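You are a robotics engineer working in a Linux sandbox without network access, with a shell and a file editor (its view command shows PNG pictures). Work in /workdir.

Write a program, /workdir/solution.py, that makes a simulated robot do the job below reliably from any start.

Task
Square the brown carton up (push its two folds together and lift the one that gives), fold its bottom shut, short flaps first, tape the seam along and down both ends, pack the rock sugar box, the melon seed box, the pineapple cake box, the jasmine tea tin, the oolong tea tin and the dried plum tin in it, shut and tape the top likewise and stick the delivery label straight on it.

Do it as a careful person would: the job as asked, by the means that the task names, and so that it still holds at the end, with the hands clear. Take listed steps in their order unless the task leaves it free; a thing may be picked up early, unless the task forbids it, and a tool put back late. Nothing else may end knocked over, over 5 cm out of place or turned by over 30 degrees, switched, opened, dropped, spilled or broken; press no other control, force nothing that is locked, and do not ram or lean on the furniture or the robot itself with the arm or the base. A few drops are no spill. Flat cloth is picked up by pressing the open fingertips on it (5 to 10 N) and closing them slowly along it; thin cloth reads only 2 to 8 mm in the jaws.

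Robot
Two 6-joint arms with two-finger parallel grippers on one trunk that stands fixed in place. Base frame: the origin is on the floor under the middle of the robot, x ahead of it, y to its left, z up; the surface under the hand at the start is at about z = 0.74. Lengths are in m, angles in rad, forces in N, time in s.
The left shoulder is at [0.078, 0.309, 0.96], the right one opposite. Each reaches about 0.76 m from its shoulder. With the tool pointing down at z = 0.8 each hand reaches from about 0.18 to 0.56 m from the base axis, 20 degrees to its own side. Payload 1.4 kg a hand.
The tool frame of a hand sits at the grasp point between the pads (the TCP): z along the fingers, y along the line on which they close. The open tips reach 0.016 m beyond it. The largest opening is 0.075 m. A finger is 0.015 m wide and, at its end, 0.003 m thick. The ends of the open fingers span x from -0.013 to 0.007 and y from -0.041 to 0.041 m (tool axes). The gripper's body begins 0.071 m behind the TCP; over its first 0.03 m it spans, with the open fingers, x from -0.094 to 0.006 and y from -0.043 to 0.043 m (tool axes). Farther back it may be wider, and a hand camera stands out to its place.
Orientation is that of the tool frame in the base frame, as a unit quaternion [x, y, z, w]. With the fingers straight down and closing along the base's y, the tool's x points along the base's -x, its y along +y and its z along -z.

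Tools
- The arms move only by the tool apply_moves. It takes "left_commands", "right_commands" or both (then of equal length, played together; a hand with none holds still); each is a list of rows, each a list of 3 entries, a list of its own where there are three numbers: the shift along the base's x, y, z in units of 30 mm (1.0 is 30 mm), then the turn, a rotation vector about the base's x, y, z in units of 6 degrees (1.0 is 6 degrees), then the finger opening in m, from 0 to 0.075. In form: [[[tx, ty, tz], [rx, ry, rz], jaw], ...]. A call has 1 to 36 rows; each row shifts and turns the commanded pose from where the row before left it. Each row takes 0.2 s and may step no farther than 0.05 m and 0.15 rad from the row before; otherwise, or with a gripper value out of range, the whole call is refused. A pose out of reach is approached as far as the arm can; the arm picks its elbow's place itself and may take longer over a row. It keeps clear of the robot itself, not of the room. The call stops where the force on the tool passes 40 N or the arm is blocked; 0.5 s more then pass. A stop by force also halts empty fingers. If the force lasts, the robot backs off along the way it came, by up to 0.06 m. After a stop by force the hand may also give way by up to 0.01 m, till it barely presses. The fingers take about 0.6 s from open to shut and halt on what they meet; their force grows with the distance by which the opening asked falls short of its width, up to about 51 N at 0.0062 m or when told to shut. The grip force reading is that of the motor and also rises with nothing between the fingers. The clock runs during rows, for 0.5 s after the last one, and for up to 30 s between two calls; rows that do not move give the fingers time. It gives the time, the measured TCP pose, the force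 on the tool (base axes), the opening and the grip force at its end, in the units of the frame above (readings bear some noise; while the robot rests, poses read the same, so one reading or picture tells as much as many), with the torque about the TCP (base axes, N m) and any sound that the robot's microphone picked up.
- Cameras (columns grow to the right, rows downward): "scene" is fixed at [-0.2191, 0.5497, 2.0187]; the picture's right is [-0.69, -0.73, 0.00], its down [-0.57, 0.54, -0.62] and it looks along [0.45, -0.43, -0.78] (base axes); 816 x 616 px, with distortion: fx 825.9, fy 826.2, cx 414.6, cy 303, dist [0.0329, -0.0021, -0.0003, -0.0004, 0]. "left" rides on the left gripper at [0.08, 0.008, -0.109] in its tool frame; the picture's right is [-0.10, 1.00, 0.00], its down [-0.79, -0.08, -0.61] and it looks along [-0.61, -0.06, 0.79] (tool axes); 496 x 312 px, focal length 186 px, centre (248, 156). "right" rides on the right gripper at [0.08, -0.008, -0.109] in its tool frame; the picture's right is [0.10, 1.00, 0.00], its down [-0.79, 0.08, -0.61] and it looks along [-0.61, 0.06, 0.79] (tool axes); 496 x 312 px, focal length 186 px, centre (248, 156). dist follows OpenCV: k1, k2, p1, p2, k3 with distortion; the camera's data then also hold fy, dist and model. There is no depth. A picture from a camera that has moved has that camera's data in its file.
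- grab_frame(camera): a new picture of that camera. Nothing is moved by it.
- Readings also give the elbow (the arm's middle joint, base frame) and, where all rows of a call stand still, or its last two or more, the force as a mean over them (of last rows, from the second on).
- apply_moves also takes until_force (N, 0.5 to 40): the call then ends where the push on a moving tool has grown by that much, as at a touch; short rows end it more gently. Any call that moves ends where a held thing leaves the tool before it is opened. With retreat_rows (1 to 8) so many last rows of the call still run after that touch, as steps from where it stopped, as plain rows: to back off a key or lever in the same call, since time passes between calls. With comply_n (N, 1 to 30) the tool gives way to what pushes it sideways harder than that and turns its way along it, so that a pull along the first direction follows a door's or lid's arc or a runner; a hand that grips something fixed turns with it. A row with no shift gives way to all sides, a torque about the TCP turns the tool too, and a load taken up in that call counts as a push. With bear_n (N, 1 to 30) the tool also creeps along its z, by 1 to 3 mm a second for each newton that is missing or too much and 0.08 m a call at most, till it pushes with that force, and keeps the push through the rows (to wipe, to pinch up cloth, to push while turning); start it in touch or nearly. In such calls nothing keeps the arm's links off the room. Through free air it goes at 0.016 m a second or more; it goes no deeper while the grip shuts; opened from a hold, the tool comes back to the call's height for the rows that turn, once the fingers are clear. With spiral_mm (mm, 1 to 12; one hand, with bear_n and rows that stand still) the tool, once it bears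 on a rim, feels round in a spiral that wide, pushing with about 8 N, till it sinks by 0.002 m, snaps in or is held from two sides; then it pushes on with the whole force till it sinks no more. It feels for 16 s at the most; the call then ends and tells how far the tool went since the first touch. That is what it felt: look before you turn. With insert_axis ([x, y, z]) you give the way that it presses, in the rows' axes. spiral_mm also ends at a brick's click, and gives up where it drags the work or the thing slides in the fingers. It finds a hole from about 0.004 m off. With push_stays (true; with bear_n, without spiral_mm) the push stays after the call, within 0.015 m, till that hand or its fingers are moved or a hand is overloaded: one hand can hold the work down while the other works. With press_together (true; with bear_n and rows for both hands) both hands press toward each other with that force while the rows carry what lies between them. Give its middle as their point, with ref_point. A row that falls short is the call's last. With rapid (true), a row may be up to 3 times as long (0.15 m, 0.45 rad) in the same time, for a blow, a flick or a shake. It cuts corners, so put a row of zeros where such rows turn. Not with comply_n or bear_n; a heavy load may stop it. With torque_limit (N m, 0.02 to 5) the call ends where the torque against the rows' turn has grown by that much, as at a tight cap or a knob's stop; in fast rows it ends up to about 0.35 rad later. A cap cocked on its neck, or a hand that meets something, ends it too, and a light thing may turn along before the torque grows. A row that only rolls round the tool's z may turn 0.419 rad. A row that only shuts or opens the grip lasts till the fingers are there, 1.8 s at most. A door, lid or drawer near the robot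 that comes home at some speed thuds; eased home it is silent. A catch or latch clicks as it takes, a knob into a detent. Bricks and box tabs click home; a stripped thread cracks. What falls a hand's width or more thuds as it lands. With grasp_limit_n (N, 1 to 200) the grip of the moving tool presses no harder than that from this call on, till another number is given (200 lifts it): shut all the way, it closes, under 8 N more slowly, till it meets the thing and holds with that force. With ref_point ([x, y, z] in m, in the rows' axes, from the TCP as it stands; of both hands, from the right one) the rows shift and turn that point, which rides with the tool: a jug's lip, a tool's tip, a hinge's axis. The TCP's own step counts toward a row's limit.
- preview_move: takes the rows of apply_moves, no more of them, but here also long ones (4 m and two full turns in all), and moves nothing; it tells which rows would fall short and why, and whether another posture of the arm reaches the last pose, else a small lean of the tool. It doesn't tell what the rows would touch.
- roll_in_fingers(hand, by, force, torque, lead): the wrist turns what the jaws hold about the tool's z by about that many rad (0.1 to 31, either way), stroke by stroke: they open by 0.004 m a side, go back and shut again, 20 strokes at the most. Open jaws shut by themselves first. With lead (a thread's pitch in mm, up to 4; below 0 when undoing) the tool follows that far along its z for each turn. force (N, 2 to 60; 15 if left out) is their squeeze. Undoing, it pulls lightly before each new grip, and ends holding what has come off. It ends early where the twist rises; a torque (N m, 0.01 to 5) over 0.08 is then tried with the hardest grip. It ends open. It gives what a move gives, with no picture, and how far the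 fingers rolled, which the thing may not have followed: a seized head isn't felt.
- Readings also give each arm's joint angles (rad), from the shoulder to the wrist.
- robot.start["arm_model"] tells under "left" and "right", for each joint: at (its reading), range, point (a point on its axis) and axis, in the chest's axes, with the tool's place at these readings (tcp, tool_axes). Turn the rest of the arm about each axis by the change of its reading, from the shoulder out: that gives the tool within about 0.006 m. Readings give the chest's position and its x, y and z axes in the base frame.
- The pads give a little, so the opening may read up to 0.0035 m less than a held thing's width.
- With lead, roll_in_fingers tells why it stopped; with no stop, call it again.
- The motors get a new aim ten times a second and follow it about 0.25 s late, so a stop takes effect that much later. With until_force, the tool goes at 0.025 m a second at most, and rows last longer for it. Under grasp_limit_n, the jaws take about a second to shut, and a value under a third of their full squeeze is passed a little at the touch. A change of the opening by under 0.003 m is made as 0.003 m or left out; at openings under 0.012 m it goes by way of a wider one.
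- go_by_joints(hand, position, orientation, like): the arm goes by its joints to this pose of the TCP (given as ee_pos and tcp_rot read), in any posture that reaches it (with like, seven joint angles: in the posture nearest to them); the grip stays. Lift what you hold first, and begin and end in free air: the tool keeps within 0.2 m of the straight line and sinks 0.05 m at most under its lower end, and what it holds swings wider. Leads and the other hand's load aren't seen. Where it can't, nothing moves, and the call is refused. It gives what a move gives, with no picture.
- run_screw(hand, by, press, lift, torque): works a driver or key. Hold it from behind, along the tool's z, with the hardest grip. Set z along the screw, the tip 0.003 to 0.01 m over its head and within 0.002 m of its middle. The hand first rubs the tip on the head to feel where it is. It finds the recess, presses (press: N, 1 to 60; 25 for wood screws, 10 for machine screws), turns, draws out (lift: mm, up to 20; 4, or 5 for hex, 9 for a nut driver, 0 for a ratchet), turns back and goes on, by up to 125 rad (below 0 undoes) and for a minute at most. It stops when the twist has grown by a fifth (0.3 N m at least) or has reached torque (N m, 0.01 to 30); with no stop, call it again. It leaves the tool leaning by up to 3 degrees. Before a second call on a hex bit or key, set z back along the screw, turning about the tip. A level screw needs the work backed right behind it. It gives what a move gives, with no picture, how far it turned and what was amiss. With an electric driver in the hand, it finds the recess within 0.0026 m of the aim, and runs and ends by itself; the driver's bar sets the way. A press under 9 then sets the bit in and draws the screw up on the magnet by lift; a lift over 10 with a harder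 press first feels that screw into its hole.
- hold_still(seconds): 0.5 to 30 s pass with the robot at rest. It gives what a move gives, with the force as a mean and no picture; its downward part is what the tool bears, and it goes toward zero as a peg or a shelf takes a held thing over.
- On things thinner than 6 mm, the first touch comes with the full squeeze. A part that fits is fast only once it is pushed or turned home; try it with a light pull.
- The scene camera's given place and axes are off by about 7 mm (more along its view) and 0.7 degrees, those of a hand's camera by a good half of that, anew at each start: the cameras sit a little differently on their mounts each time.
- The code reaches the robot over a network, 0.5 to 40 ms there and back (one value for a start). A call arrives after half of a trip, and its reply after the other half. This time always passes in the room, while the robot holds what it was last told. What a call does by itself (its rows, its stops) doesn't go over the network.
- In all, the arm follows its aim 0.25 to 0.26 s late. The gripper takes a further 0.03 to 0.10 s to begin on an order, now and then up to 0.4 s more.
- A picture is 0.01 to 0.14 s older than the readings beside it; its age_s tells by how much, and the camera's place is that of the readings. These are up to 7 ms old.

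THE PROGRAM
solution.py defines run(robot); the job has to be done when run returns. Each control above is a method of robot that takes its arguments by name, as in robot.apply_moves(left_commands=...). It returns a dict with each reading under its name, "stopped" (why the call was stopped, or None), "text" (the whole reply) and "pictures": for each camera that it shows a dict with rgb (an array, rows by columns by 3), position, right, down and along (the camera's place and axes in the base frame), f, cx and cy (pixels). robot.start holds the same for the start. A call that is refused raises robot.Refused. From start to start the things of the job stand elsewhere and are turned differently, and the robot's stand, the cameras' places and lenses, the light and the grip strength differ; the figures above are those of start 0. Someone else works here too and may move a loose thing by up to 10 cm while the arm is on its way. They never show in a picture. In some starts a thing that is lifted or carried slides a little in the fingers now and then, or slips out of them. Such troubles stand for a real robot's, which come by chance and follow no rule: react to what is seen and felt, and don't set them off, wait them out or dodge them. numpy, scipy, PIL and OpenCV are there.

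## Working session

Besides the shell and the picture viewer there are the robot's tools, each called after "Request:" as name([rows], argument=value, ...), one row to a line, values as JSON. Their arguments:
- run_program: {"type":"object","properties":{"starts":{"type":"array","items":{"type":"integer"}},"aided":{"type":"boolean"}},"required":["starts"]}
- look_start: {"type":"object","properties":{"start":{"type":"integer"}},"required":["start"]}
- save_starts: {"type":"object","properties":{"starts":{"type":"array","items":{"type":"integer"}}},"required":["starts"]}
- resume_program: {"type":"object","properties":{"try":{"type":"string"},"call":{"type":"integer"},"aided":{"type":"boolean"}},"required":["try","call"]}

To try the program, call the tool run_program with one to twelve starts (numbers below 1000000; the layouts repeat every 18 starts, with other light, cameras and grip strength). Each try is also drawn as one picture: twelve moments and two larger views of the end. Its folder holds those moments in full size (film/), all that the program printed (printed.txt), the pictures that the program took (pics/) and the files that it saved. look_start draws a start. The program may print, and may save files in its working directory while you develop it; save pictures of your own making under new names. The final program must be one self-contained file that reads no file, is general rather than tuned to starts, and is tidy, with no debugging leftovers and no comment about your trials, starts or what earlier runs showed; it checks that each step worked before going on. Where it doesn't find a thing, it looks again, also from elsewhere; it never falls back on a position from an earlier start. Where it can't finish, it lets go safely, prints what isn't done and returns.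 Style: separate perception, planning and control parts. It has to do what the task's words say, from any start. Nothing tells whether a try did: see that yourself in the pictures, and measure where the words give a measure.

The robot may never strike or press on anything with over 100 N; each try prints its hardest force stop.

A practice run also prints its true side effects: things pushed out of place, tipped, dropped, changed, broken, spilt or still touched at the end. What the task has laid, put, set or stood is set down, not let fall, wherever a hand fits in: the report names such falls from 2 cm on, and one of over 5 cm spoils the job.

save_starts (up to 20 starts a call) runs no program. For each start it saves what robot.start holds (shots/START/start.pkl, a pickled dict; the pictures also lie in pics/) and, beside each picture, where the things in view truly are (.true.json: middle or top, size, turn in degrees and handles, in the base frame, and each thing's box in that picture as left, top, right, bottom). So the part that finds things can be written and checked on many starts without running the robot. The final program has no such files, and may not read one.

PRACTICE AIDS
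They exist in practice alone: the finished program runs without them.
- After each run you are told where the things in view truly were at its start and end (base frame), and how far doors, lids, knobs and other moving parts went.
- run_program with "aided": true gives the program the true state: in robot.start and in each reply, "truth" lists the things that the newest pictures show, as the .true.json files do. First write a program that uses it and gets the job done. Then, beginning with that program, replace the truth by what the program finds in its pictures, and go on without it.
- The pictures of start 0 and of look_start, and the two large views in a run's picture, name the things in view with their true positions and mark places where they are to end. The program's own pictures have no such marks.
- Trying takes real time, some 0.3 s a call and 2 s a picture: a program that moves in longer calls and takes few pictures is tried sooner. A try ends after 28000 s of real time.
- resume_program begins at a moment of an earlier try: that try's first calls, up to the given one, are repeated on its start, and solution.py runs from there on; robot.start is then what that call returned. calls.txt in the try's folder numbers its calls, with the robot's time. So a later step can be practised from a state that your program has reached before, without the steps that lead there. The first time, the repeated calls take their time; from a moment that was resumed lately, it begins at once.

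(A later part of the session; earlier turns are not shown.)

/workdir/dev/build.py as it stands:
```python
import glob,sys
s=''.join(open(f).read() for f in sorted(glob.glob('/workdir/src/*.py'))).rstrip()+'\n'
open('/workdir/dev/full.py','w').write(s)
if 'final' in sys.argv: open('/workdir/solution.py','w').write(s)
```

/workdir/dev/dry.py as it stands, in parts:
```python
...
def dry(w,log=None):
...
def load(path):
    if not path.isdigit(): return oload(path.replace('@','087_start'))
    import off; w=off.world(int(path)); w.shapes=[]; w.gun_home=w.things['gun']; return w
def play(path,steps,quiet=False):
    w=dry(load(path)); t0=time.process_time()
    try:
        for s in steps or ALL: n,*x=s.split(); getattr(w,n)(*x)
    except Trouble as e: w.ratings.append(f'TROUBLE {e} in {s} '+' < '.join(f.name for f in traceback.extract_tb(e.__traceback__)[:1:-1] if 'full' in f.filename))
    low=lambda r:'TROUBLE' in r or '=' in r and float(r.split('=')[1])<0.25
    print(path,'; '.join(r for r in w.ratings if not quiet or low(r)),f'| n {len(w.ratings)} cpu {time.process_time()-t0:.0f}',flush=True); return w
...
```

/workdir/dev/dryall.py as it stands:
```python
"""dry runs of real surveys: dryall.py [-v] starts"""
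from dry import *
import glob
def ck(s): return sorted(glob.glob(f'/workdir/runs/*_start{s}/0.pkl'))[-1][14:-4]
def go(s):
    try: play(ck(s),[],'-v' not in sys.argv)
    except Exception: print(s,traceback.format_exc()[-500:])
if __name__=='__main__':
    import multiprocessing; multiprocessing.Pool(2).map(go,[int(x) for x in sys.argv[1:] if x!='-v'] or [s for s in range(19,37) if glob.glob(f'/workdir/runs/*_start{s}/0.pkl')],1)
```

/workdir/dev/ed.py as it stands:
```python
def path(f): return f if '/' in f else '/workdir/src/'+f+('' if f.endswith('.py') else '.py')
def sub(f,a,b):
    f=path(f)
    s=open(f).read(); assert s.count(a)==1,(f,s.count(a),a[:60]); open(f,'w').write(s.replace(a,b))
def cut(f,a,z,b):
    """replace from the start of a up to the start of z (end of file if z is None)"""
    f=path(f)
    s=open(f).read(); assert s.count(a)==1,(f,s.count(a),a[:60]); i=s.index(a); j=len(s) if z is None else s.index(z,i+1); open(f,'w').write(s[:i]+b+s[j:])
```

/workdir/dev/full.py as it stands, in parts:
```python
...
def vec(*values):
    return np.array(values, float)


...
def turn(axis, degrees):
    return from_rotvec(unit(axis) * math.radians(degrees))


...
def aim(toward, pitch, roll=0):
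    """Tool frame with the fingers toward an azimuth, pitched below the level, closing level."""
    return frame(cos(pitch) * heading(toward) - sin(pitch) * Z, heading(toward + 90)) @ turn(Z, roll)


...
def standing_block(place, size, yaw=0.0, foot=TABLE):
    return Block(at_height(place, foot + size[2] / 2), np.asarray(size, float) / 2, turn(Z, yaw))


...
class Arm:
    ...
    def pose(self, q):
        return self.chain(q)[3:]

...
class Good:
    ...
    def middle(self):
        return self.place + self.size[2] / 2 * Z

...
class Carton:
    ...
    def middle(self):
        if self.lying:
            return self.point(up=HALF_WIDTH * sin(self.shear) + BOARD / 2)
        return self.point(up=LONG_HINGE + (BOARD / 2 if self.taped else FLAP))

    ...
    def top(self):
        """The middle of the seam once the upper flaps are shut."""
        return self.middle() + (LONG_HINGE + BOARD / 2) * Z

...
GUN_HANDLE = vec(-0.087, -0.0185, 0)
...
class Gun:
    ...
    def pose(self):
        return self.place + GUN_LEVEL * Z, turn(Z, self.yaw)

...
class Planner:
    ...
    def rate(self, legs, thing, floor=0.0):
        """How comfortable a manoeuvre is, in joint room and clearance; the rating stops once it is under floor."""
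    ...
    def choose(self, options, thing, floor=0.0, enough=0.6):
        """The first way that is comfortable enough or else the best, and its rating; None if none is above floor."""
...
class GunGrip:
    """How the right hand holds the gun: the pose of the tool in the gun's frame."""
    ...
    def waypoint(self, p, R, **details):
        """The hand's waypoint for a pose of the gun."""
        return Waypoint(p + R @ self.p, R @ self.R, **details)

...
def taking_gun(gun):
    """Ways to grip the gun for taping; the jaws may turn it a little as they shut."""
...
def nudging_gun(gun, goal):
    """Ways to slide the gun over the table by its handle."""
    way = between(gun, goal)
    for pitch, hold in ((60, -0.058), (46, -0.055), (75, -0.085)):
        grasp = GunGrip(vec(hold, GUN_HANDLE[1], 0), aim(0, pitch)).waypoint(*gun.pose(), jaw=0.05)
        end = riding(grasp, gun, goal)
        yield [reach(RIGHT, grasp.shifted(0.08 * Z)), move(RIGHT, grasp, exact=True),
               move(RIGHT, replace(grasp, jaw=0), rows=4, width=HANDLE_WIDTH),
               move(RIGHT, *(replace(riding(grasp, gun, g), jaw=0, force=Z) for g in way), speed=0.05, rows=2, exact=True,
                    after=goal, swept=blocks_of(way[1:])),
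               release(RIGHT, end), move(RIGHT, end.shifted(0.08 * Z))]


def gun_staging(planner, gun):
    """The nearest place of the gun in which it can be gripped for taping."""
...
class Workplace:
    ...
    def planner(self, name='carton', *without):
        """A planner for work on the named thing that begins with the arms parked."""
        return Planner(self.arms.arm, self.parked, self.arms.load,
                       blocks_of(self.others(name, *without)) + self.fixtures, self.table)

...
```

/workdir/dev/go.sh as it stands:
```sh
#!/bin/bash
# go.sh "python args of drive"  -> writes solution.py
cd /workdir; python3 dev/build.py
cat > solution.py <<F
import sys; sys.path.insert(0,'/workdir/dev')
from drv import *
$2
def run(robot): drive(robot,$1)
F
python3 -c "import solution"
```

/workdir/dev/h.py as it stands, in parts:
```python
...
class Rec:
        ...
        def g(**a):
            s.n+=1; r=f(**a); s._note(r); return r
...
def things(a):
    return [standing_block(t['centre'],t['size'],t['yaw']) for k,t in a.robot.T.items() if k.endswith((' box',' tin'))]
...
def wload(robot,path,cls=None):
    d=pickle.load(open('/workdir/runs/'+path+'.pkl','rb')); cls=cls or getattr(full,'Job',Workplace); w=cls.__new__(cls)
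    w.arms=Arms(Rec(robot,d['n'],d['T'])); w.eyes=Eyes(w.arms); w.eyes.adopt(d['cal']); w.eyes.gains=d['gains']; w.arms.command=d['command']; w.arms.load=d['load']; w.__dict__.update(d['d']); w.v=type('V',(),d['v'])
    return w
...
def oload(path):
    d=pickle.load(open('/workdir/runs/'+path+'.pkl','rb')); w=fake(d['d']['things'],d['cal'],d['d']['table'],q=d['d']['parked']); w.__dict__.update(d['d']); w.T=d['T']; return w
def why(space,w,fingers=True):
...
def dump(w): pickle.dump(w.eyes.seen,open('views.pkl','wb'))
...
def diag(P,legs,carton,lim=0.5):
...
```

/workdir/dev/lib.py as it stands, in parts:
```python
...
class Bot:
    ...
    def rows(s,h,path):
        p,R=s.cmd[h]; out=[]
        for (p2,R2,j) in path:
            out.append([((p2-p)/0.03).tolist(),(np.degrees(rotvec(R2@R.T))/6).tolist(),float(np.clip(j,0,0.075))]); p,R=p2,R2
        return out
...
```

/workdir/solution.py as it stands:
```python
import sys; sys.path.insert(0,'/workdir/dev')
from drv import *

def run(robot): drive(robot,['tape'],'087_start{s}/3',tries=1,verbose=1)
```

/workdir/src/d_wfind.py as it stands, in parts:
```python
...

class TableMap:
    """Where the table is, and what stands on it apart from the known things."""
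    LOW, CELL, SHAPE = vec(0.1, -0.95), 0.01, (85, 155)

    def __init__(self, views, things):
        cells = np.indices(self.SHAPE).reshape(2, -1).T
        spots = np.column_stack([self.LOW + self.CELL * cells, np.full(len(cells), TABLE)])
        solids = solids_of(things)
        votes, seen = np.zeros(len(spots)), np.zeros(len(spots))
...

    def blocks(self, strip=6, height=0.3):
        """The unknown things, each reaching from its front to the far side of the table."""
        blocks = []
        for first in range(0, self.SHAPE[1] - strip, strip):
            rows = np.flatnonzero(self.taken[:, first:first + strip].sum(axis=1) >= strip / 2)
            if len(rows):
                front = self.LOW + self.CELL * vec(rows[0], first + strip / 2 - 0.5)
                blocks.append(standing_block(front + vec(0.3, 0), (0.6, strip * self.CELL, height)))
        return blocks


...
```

View /workdir/v/a.png

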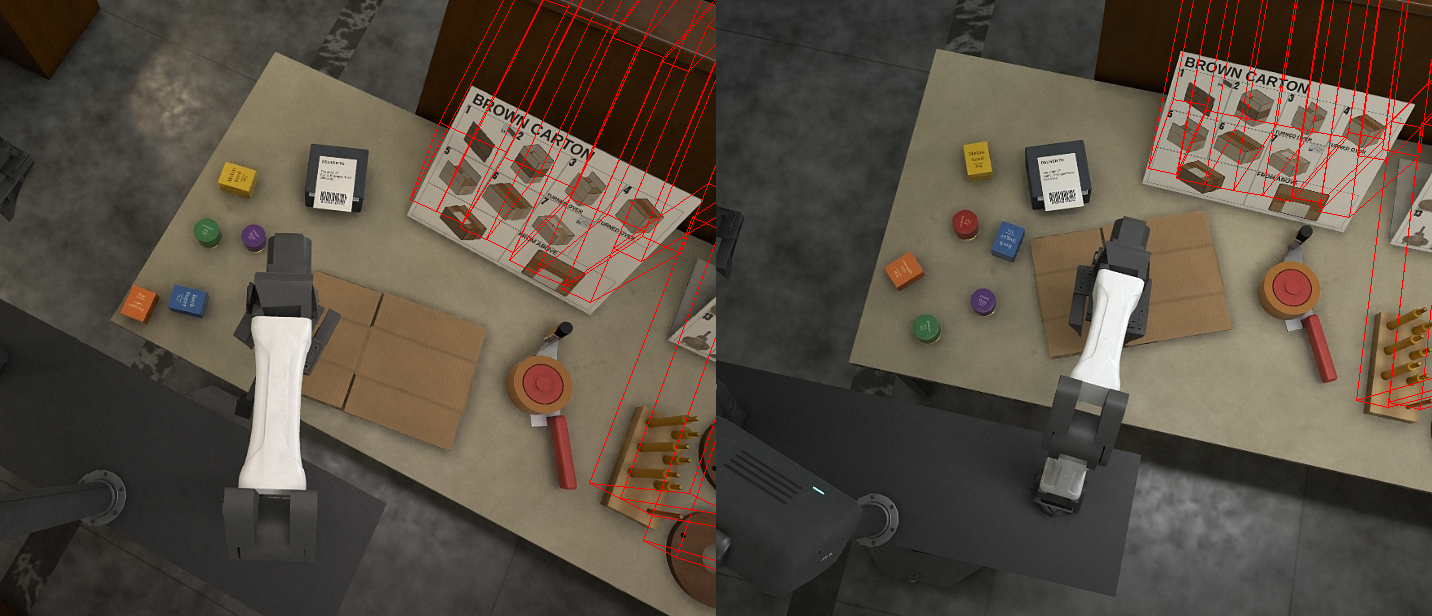

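```bash
cd /workdir/dev; export OMP_NUM_THREADS=1; python3 - <<'E'
from ed import *
f='d_wfind' if 'class TableMap' in open('/workdir/src/d_wfind.py').read() else 'd_vision'
sub(f,'''    def blocks(self, strip=6, height=0.3):
        """The unknown things, each reaching from its front to the far side of the table."""''','''    def blocks(self, strip=6):
        """The unknown things, each reaching from its front to the far side: tools beside the work, boards behind it."""''')
sub(f,"(0.6, strip * self.CELL, height)","(0.6, strip * self.CELL, 0.15 if front[0] < 0.52 else 0.3)")
sub('h.py'.replace('h.py','/workdir/dev/h.py'),"w.__dict__.update(d['d']); w.T=d['T']; return w","w.__dict__.update(d['d']); w.T=d['T']; w.fixtures=w.table.blocks(); return w")
sub('/workdir/dev/h.py',"w.__dict__.update(d['d']); w.v=","w.__dict__.update(d['d']); w.fixtures=w.table.blocks(); w.v=")
E
cat /tmp/dryall.txt | cut -c1-400 | tail -n +9; cat > t9.py <<'E'
from dryall import *
for s in range(19,37):
    if s==34: continue
    w=oload(ck(s)); g=w.things['gun']; P=w.planner('gun','carton')
    try: st=gun_staging(P,g); print(s,g.place[:2],round(g.yaw),'staging',st.place[:2],round(st.yaw),round(P.choose(taking_gun(st),st)[1],2),round(P.choose(nudging_gun(g,st),g)[1],2),min(b.middle[0]-0.3 for b in w.fixtures if b.half[2]>0.1).round(2))
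    except Trouble as e: print(s,e)
E
python3 build.py; python3 t9.py
```

```text
19 [ 0.501 -0.564] 5 staging [ 0.501 -0.564] 15 0.62 1.0 0.72
20 [ 0.484 -0.624] 28 staging [ 0.454 -0.624] 28 0.82 0.62 0.71
21 [ 0.46 -0.64] 30 staging [ 0.46 -0.61] 30 0.49 0.4 0.7
22 no way to take the tape gun
23 [ 0.558 -0.52 ] 25 staging [ 0.558 -0.52 ] 25 0.49 1.0 0.57
24 [ 0.487 -0.646] 12 staging [ 0.487 -0.616] 12 0.75 1.0 0.75
25 [ 0.44  -0.622] 31 staging [ 0.44  -0.622] 31 1.0 1.0 0.53
26 [ 0.455 -0.666] -16 staging [ 0.455 -0.666] 4 0.49 1.0 0.68
27 [ 0.457 -0.587] 0 staging [ 0.457 -0.587] 10 0.47 1.0 0.57
28 [ 0.33  -0.453] 5 staging [ 0.33  -0.453] 5 0.46 1.0 0.63
29 [ 0.381 -0.551] 6 staging [ 0.381 -0.551] 6 0.76 1.0 0.7
30 [ 0.6   -0.476] 2 staging [ 0.57  -0.446] 32 0.52 1.0 0.82
31 [ 0.451 -0.6  ] -14 staging [ 0.451 -0.6  ] 16 0.61 1.0 0.7
32 [ 0.359 -0.551] 3 staging [ 0.359 -0.551] 3 0.88 1.0 0.62
33 [ 0.505 -0.614] -21 staging [ 0.505 -0.614] 19 0.52 0.91 0.73
35 [ 0.426 -0.498] 5 staging [ 0.426 -0.498] 15 0.76 1.0 0.74
36 [ 0.424 -0.605] 4 staging [ 0.424 -0.605] 4 0.56 1.0 0.74
```

```bash
cd /workdir/dev; export OMP_NUM_THREADS=1; python3 - <<'E'
from ed import *
f='d_wfind' if 'class TableMap' in open('/workdir/src/d_wfind.py').read() else 'd_vision'
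sub(f,"                blocks.append(standing_block(front + vec(0.3, 0), (0.6, strip * self.CELL, 0.15 if front[0] < 0.52 else 0.3)))",
"""                is_beside = self.top[:rows[0], first].sum() * self.CELL < 0.36
                blocks.append(standing_block(front + vec(0.3, 0), (0.6, strip * self.CELL, 0.15 if is_beside else 0.3)))""")
E
python3 build.py; cat > t11.py <<'E'
from dryall import *
for s in range(19,37):
    if s!=34: w=oload(ck(s)); print(s,' '.join(f"{b.middle[0]-0.3:.2f}{'Tl'[int(b.half[2]<0.1)]}" for b in w.fixtures))
for s in (22,):
    w=oload(ck(s))
    g=w.things['gun']; print(s,g.place,g.yaw)
    P=w.planner('gun','carton')
    for legs in nudging_gun(g,replace(g,place=g.place+vec(-0.03,0.06,0))): print(' nudge',round(P.rate(legs,g,-9),2)); diag(P,legs[:2],g,0.4)
E
python3 t11.py 2>&1 | cut -c1-200; cat /tmp/dryall.txt | cut -c1-400 | tail -n +9
```

```text
19 0.72l 0.72l 0.43l 0.37l 0.92T 0.81T 0.75T 0.75T 0.74T 0.74T 0.74T 0.74T 0.74T
20 0.41l 0.41l 0.91T 0.76T 0.71T 0.71T 0.72T 0.72T 0.72T 0.73T 0.73T 0.92T
21 0.32l 0.37l 0.37l 0.83T 0.70T 0.71T 0.71T 0.73T 0.73T 0.74T 0.74T
22 0.37l 0.36l 0.87T 0.73T 0.75T 0.74T 0.74T 0.74T 0.74T 0.75T
23 0.80l 0.57l 0.46l 0.87T 0.78T 0.78T 0.79T 0.79T 0.80T 0.80T 0.80T
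24 0.41l 0.41l 0.83T 0.75T 0.76T 0.76T 0.77T 0.78T 0.79T 0.79T
25 0.74l 0.53l 0.79T 0.71T 0.68T 0.68T 0.68T 0.68T 0.68T 0.70T 0.70T
26 0.73l 0.37l 0.79T 0.71T 0.68T 0.68T 0.69T 0.69T 0.70T 0.71T 0.72T
27 0.38l 0.60l 0.57l 0.79T 0.78T 0.77T 0.75T 0.74T 0.73T 0.72T 0.83T 0.80T
28 0.63l 0.40l 0.86T 0.85T 0.65T 0.65T 0.64T 0.65T 0.65T 0.65T 0.65T 0.85T 0.86T 0.86T 0.86T 0.86T 0.85T 0.86T 0.86T
29 0.27l 0.27l 0.30l 0.32l 0.87T 0.80T 0.70T 0.70T 0.70T 0.71T 0.71T 0.70T 0.70T 0.91T 0.91T 0.91T 0.91T 0.91T 0.91T 0.91T 0.91T
30 0.39l 0.40l 0.47l 0.47l 0.82T 0.82T 0.82T 0.82T 0.82T 0.82T 0.82T
31 0.73l 0.73l 0.49l 0.44l 0.74T 0.70T 0.70T 0.71T 0.72T 0.72T 0.73T 0.74T
32 0.69l 0.46l 0.37l 0.90T 0.90T 0.83T 0.69T 0.68T 0.66T 0.65T 0.64T 0.63T 0.62T 0.90T 0.91T 0.90T 0.90T 0.90T 0.90T
33 0.32l 0.37l 0.37l 0.84T 0.73T 0.73T 0.73T 0.73T 0.73T 0.74T 0.74T
35 0.30l 0.35l 0.36l 0.36l 0.83T 0.74T 0.74T 0.74T 0.74T 0.75T 0.75T 0.75T
36 0.49l 0.33l 0.34l 0.84T 0.75T 0.74T 0.74T 0.74T 0.74T 0.74T 0.74T 0.74T
22 [ 0.512 -0.689  0.74 ] 24.922673139848595
 nudge -1.45
 leg 0 rightq -1.45 #0 q [-52.  77.  13.  80.  61. -73.] aim [-52.  77.  13.  80.  61. -73.]
 leg 1 rightq -0.99 #0 q [-52.  85.  13.  71.  61. -73.] aim [-52.  85.  13.  71.  61. -73.]
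 nudge -1.03
 leg 0 rightq -1.03 #0 q [-56.  78.  13.  77.  47. -75.] aim [-56.  78.  13.  77.  47. -75.]
 leg 1 rightq -0.63 #0 q [-56.  87.  13.  68.  47. -75.] aim [-56.  87.  13.  68.  47. -75.]
 nudge -1.79
 leg 0 rightq -1.79 #0 q [-50.  76.  13.  84.  75. -73.] aim [-50.  76.  13.  84.  75. -73.]
 leg 1 rightq -1.30 #0 q [-50.  84.  13.  76.  75. -73.] aim [-50.  84.  13.  76.  75. -73.]
```

```bash
cd /workdir/dev; export OMP_NUM_THREADS=1; python3 - <<'E'
from ed import *
f='d_wfind' if 'class TableMap' in open('/workdir/src/d_wfind.py').read() else 'd_vision'
sub(f,"self.top[:rows[0], first].sum() * self.CELL < 0.36","self.top[:rows[0]].any(axis=1).sum() * self.CELL < 0.38")
sub('f3_tape','''    for pitch, hold in ((60, -0.058), (46, -0.055), (75, -0.085)):
        grasp = GunGrip(vec(hold, GUN_HANDLE[1], 0), aim(0, pitch)).waypoint(*gun.pose(), jaw=0.05)
''','''    for lean, (pitch, hold) in itertools.product((0, 14, 26), ((60, -0.058), (46, -0.055), (75, -0.085))):
        grasp = GunGrip(vec(hold, GUN_HANDLE[1], 0), turn(X, -lean) @ aim(0, pitch)).waypoint(*gun.pose(), jaw=0.05)
''')
sub('f3_tape','"""Ways to slide the gun over the table by its handle."""','"""Ways to slide the gun over the table by its handle. To get farther out, the hand leans over."""')
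E
python3 build.py; cat > t11.py <<'E'
from dryall import *
for s in (22,):
    w=oload(ck(s))
    g=w.things['gun']; print(s,g.place,g.yaw)
    P=w.planner('gun','carton')
    for legs in nudging_gun(g,replace(g,place=g.place+vec(-0.03,0.06,0))): print(' nudge',round(P.rate(legs,g,-9),2))
E
python3 t11.py 2>&1 | cut -c1-200; python3 t9.py | grep -E "^2[1-4]"; cat /tmp/dryall.txt | cut -c1-400 | tail -n +9
```

```text
22 [ 0.512 -0.689  0.74 ] 24.922673139848595
 nudge -1.45
 nudge -1.03
 nudge -1.79
 nudge 0.44
 nudge 0.76
 nudge 0.13
 nudge 1.0
 nudge 0.88
 nudge 1.0
21 [ 0.46 -0.64] 30 staging [ 0.46 -0.61] 30 0.49 1.0 0.7
22 [ 0.512 -0.689] 25 staging [ 0.482 -0.629] 25 0.67 0.76 0.73
23 [ 0.558 -0.52 ] 25 staging [ 0.558 -0.52 ] 25 0.49 1.0 0.78
24 [ 0.487 -0.646] 12 staging [ 0.487 -0.616] 12 0.75 1.0 0.75
087_start28/0 move carton@.33,-.09,-81=.2; move carton@.47,-.18,-55=.2; take label@.53,.01,-1=.0; TROUBLE no way to take the label in stick_label manoeuvre < lay_label | n 39 cpu 104
```

```bash
cd /workdir/dev; export OMP_NUM_THREADS=1; cat /tmp/dryall.txt | cut -c1-400 | tail -n +10; pkill -f dryall; python3 - <<'E'
from ed import *
sub('f3_tape','(0, 14, 26)','(0, 15)')
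sub('/workdir/dev/dry.py',"    except Trouble as e: w.ratings","    except Trouble as e: pickle.dump((w.things,w.packed,w.arms.load),open('/tmp/dry_'+path.split('/')[0].split('start')[-1]+'.pkl','wb')); w.ratings")
sub('/workdir/dev/dry.py',"n,*x=s.split(); getattr(w,n)(*x)","n,*x=s.split(); t1=time.process_time(); getattr(w,n)(*x); w.ratings+=[f'{n} {time.process_time()-t1:.0f}s =0']*(time.process_time()-t1>25)")
open('dryall.py','a').write('''
def stuck(s):
    w=oload(ck(s)); w.things,w.packed,w.arms.load=pickle.load(open(f'/tmp/dry_{s}.pkl','rb')); return w
''')
E
python3 build.py; (nohup python3 dryall.py 28 29 30 31 33 36 21 22 26 32 35 > /tmp/dryall.txt 2>&1 &); cat ../src/f6_label.py; sed -n 1,125p ../src/f1_carton.py
```

```text
087_start29/0  | n 37 cpu 44
# ======================================================================================
# Planning: the label
# ======================================================================================

LABEL_HELD = 0.017      # of its length, between the fingers
LABEL_CARRIED = TABLE + 0.2


def label_grasp(feeder, roll, pitch=22):
    """The fingers round the label's free end, one over it and one under it."""
    return fingertip(feeder.free_end() + LABEL_HELD * heading(feeder.yaw), aim(feeder.yaw, pitch, roll), jaw=0.035)


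def taking_label(feeder, hand, roll):
    """Ways to pinch the label's free end and lift it off the feeder."""
    for pitch in (22, 14, 30):
        grasp, back = label_grasp(feeder, roll, pitch), -heading(feeder.yaw)
        before, shut = grasp.shifted(0.035 * back), replace(grasp, jaw=0)
        yield [reach(hand, before.shifted(0.02 * back + 0.02 * Z)), move(hand, before, exact=True),
               move(hand, grasp, speed=0.04, exact=True, slack=0.008), move(hand, shut, rows=4),
               move(hand, shut.shifted(0.015 * back + 0.015 * Z), shut.shifted(0.04 * back + 0.06 * Z),
                    shut.shifted(0.04 * back + (LABEL_CARRIED - LABEL_LEVEL) * Z), speed=0.05)]


def laying_label(carton, feeder, hand, roll):
    """Ways to lay the held label on the carton, far end first, and to let go while the other hand holds it down."""
    other = OTHER[hand]
    yaw = carton.yaw + 180 * int(carton.along @ (carton.place - arm_base(hand)) < 0)
    ahead = azimuth(carton.place - arm_base(other))
    start = at_height(feeder.free_end() - 0.02 * heading(feeder.yaw), LABEL_CARRIED)
    for steep, swing, half in itertools.product((70, 55), (0, 40, -40), (-1, 1)):
        middle = label_on(carton, half).place

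        def holding(onward, up, jaw=0.0):
            tip = middle + (onward + LABEL_HELD - LABEL_SIZE[0] / 2) * heading(yaw) + up * Z
            return fingertip(tip, aim(yaw, 26, roll), jaw=jaw)

        def dab(onward, push, up=0.0):
            return pressing(middle + onward * heading(yaw) + up * Z, aim(ahead + swing, steep), push)

        above = holding(0.018, LABEL_CARRIED - middle[2])
        yield [move(hand, *(fingertip(start + t * (above.point - start), aim(feeder.yaw + t * wrap(yaw - feeder.yaw), 26, roll))
                            for t in np.linspace(0, 1, 5))),
               move(hand, holding(0.018, 0.07), exact=True, slack=0.008),
               move(hand, holding(0.017, 0.055), holding(0.008, 0.035), holding(0.002, 0.018), holding(0, 0.007), rows=3),
               reach(other, dab(0.035, 0, 0.06)),
               move(other, dab(0.035, 0, 0.01), dab(0.035, 6), dab(0.035, 6), dab(0.035, 0, 0.01),
                    dab(0.01, 0, 0.01), dab(0.01, 7), rows=3),
               move(hand, holding(0, 0.01, 0.01), rows=4),
               move(hand, holding(-0.03, 0.012, 0.01), holding(-0.045, 0.02, 0.01), holding(-0.045, 0.06, 0.01), speed=0.04),
               move(other, dab(0.01, 0), dab(0.01, 0, 0.06), rows=3)]


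def smoothing(label):
    """Ways to rub the label down in three lanes, with the smooth side of the fingers trailing."""
    for hand, flip, swing in itertools.product((RIGHT, LEFT), (0, 180), (0, 30, -30)):
        onward, aside = heading(label.yaw + flip), heading(label.yaw + flip + 90)

        def at(along, lane, push, up=0.0):
            return pressing(label.place + along * onward + lane * aside + up * Z, aim(label.yaw + flip + swing, 42), push)

        yield [reach(hand, at(0.05, 0, 0, 0.06)),
               *(move(hand, at(0.05, lane, 0, 0.012), at(0.05, lane, 0), at(0.05, lane, 6),
                      *(at(along, lane, 6) for along in np.linspace(0.05, -0.055, 6)),
                      at(-0.052, lane, 0), at(-0.052, lane, 0, 0.015), rows=3) for lane in (0, 0.025, -0.025)),
               move(hand, at(-0.052, -0.025, 0, 0.06))]


# ======================================================================================
# Planning: opening the carton and moving it about
# ======================================================================================

# The angle of the right wall, and the pushes on its fold, inward and down, that take it there.
SQUEEZE = [(0, 15, 0), (2, 25, 0.5), (5, 27, 1.5), (10, 26, 2.7), (15, 24, 4), (20, 19, 5), (30, 14, 5), (42, 11, 6),
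           (54, 8, 6.5), (66, 6.5, 8), (78, 5, 9), (90, 3, 12), (100, 1.2, 12)]
OVERBEND = [(110, 0, 10), (122, 0, 8), (130, 0, 7), (137, 0, 7)]
GIVES = 20                                  # the push at which the flat carton opens
CAUGHT = 20                                 # from this angle on the open fingers can catch the right fold


def between(a, b, step=0.03):
    """A thing on its way from one place to another, the ends included."""
    spin = wrap(b.yaw - a.yaw)
    count = 2 + int(max(norm(b.place - a.place) / step, abs(spin) / 10))
    return [replace(a, place=a.place + (b.place - a.place) * t, yaw=a.yaw + spin * t) for t in np.linspace(0, 1, count)]


def passing(a, b):
    """How the carton may come to rest on its way from one place and shape to another."""
    if a.lying != b.lying:
        return [b]
    if isinstance(b, FlatCarton):
        return between(a, b)
    a = a.opened(15) if isinstance(a, FlatCarton) else a
    first, last = (np.minimum([c.shear, *c.flaps.values()], [100] + [90] * 4) for c in (a, b))
    count = max(len(between(a, b)), 2 + int(np.abs(last - first).max() / 11))
    return [replace(b, place=place, yaw=yaw, shear=shear, flaps=dict(zip(b.flaps, flaps))) for place, yaw, (shear, *flaps)
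            in zip(*(np.linspace(*ends, count) for ends in ((a.place, b.place), (a.yaw, b.yaw), (first, last))))]


def moved_to(thing, goal):
    return replace(thing, place=goal.place, yaw=goal.yaw)


def riding(waypoint, a, b):
    """A waypoint that goes along with a thing from one place to another."""
    return waypoint.turned(turn(Z, b.yaw - a.yaw), a.place).shifted(b.place - a.place)


def inward(hand, yaw, lean, slant):
    """Tool frame with the fingers down, leaning toward the other hand along yaw and slanting away from the robot."""
    return aim(yaw + 90, 90 - slant) @ turn(X, SIDE[hand] * lean)


def outward(hand, point, pitch):
    """Tool frame with the fingers pointing straight away from the arm's base."""
    return aim(azimuth(point - arm_base(hand)), pitch)


def sliding(flat, goal):
    """Ways to slide the flat carton to a goal, with a fingertip bearing on each half."""
    pairs = [((-0.15, 0), (0.15, 0)), ((-0.11, 0), (0.11, 0)), ((-0.165, -0.09), (0.12, 0)), ((-0.15, 0), (0.15, 0.08))]
    for spots, *pitches in itertools.product(pairs, *[(72, GRIPPING_PITCH)] * 2):
        def at(c, bear=0.0, up=0.0, drag=0.0):
            pair = {}
            for hand, spot, pitch in zip(SIDE, spots, pitches):
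                point, first, last = (f.place + turn(Z, f.yaw) @ vec(*spot, 0) for f in (c, flat, goal))
                pair[hand] = replace(pressing(point + (flat.size[2] + up) * Z, outward(hand, point, pitch), 0),
                                     force=drag * (last - first) / max(0.02, norm(last - first)) - bear * Z)
            return pair

        yield [*(reach(hand, at(flat, up=0.07)[hand]) for hand in SIDE),
               both(at(flat, up=0.01)), both(at(flat, 5), rows=3),
               both(*(at(c, 5, drag=3.2) for c in between(flat, goal)), speed=0.05, rows=2, level=True, after=goal),
               both(at(goal), at(goal, up=0.07), rows=3)]


def astride(foot, along, R, angle, push=0.0, bear=0.0):
    """The open hand astride the right fold: one fingertip bears on the top wall, the other pushes from outside."""
    wall, jaw = 2 * HALF_WIDTH, 0.065
    top = BOARD + wall * sin(angle)
    up = top - jaw * R[2, 1]
    out = max(wall * cos(angle) - (top - up) * (R[:, 2] @ along) / R[2, 2], up * cos(angle) / sin(angle))
    outer = foot + (out + BOARD / 2) * along + up * Z
    return replace(pressing(outer + jaw / 2 * R[:, 1], R, 0, jaw), force=-push * along - bear * Z,
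                   point=at_height(outer + jaw * R[:, 1], outer[2]))


def squaring(carton):
    """Ways to push the two folds together, lift the right one and bend the creases well past square.

    The left fingertip is planted beside the left fold. The shut right hand starts the right fold on its way;
    then it catches it between its open fingers, to bear it over. The carton may stand open at the start.
    """
    flat, shear = carton.flattened(), carton.shear
    along, ahead = heading(flat.yaw), heading(flat.yaw + 90)
    swept = (standing_block(flat.place - 0.02 * along, (0.41, flat.size[1], 0.16), flat.yaw),
             standing_block(flat.fold(LEFT) - 0.055 * along, (0.11, flat.size[1], 0.11), flat.yaw, TABLE + 0.05))
    for offset, slant in itertools.product((0, -0.03, 0.03), (20, 32)):
        foot = flat.fold(RIGHT) - 0.149 * along + offset * ahead

        def stopping(angle, push=0.0):
            R = inward(LEFT, flat.yaw, np.interp(angle, [30, 90], [32, 42]), slant - 10)
            return replace(pressing(flat.fold(LEFT) - 0.008 * along + offset * ahead, R, 0),
                           force=0.85 * push * along - (3 + push / 3) * (push > 0) * Z)

        def lifting(angle, push=0.0, bear=0.0):
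            R = inward(RIGHT, flat.yaw, -np.interp(angle, [20, 90], [0, 15]), slant + angle / 18)
            tip = foot + (0.15 * cos(angle) + np.interp(angle, [20, 90], [0.003, 0.008])) * along
            return fingertip(tip + (0.15 * sin(angle) + np.interp(angle, [0, 10], [0.007, -0.004])) * Z, R,
                             -push * along - bear * Z)

        def bending(angle, *forces):
            return astride(foot, along, inward(RIGHT, flat.yaw, 22, slant - 5), angle, *forces)

        def squeezing(right, first, last, after):
            stages = [(first, 3, 2 * (first > 0))] + [stage for stage in SQUEEZE if first <= stage[0] <= last]
            return both(*({LEFT: stopping(*stage[:2]), RIGHT: right(*stage)} for stage in stages), rows=4, after=after)

        caught = max(CAUGHT, shear - 8)
        catching = bending(caught).shifted(0.008 * along)
        beside = {LEFT: stopping(shear).shifted(0.008 * Z), RIGHT: catching.shifted(0.05 * Z)}
        starting = []
        if shear < CAUGHT:
            starting = [replace(squeezing(lifting, shear, 78, flat.opened(78)), hold=1,
                                comfort=(STALL - Arm(RIGHT).lead(lifting(0, GIVES))) / 0.05),
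                        both(*({LEFT: stopping(angle, 3), RIGHT: lifting(angle).shifted(gap * along)}
                               for angle, gap in ((60, 0), (42, 0.005), (30, 0.025))), rows=2, after=flat.opened(30)),
                        move(RIGHT, lifting(30).shifted(0.025 * along + 0.06 * Z), beside[RIGHT].shifted(0.02 * Z))]
            beside[RIGHT] = lifting(shear).shifted((0.012 + shear / 4000) * along)
        yield [*(reach(hand, beside[hand].shifted(0.07 * Z)) for hand in SIDE), both(beside, exact=True, swept=swept),
               *starting, move(RIGHT, catching, after=flat.opened(caught)), squeezing(bending, caught, 100, flat.opened(100)),
               move(LEFT, *(stopping(100).shifted(up * Z - out * along) for up, out in ((0.004, 0), (0.05, 0.035), (0.19, 0.06)))),
```

```bash
cd /workdir; export OMP_NUM_THREADS=1; sed -i '1a import os; os.environ["OMP_NUM_THREADS"]="1"' /dev/null; dev/go.sh "0,tries=3,quiet=True"
```

```text
sed: couldn't edit /dev/null: not a regular file
```

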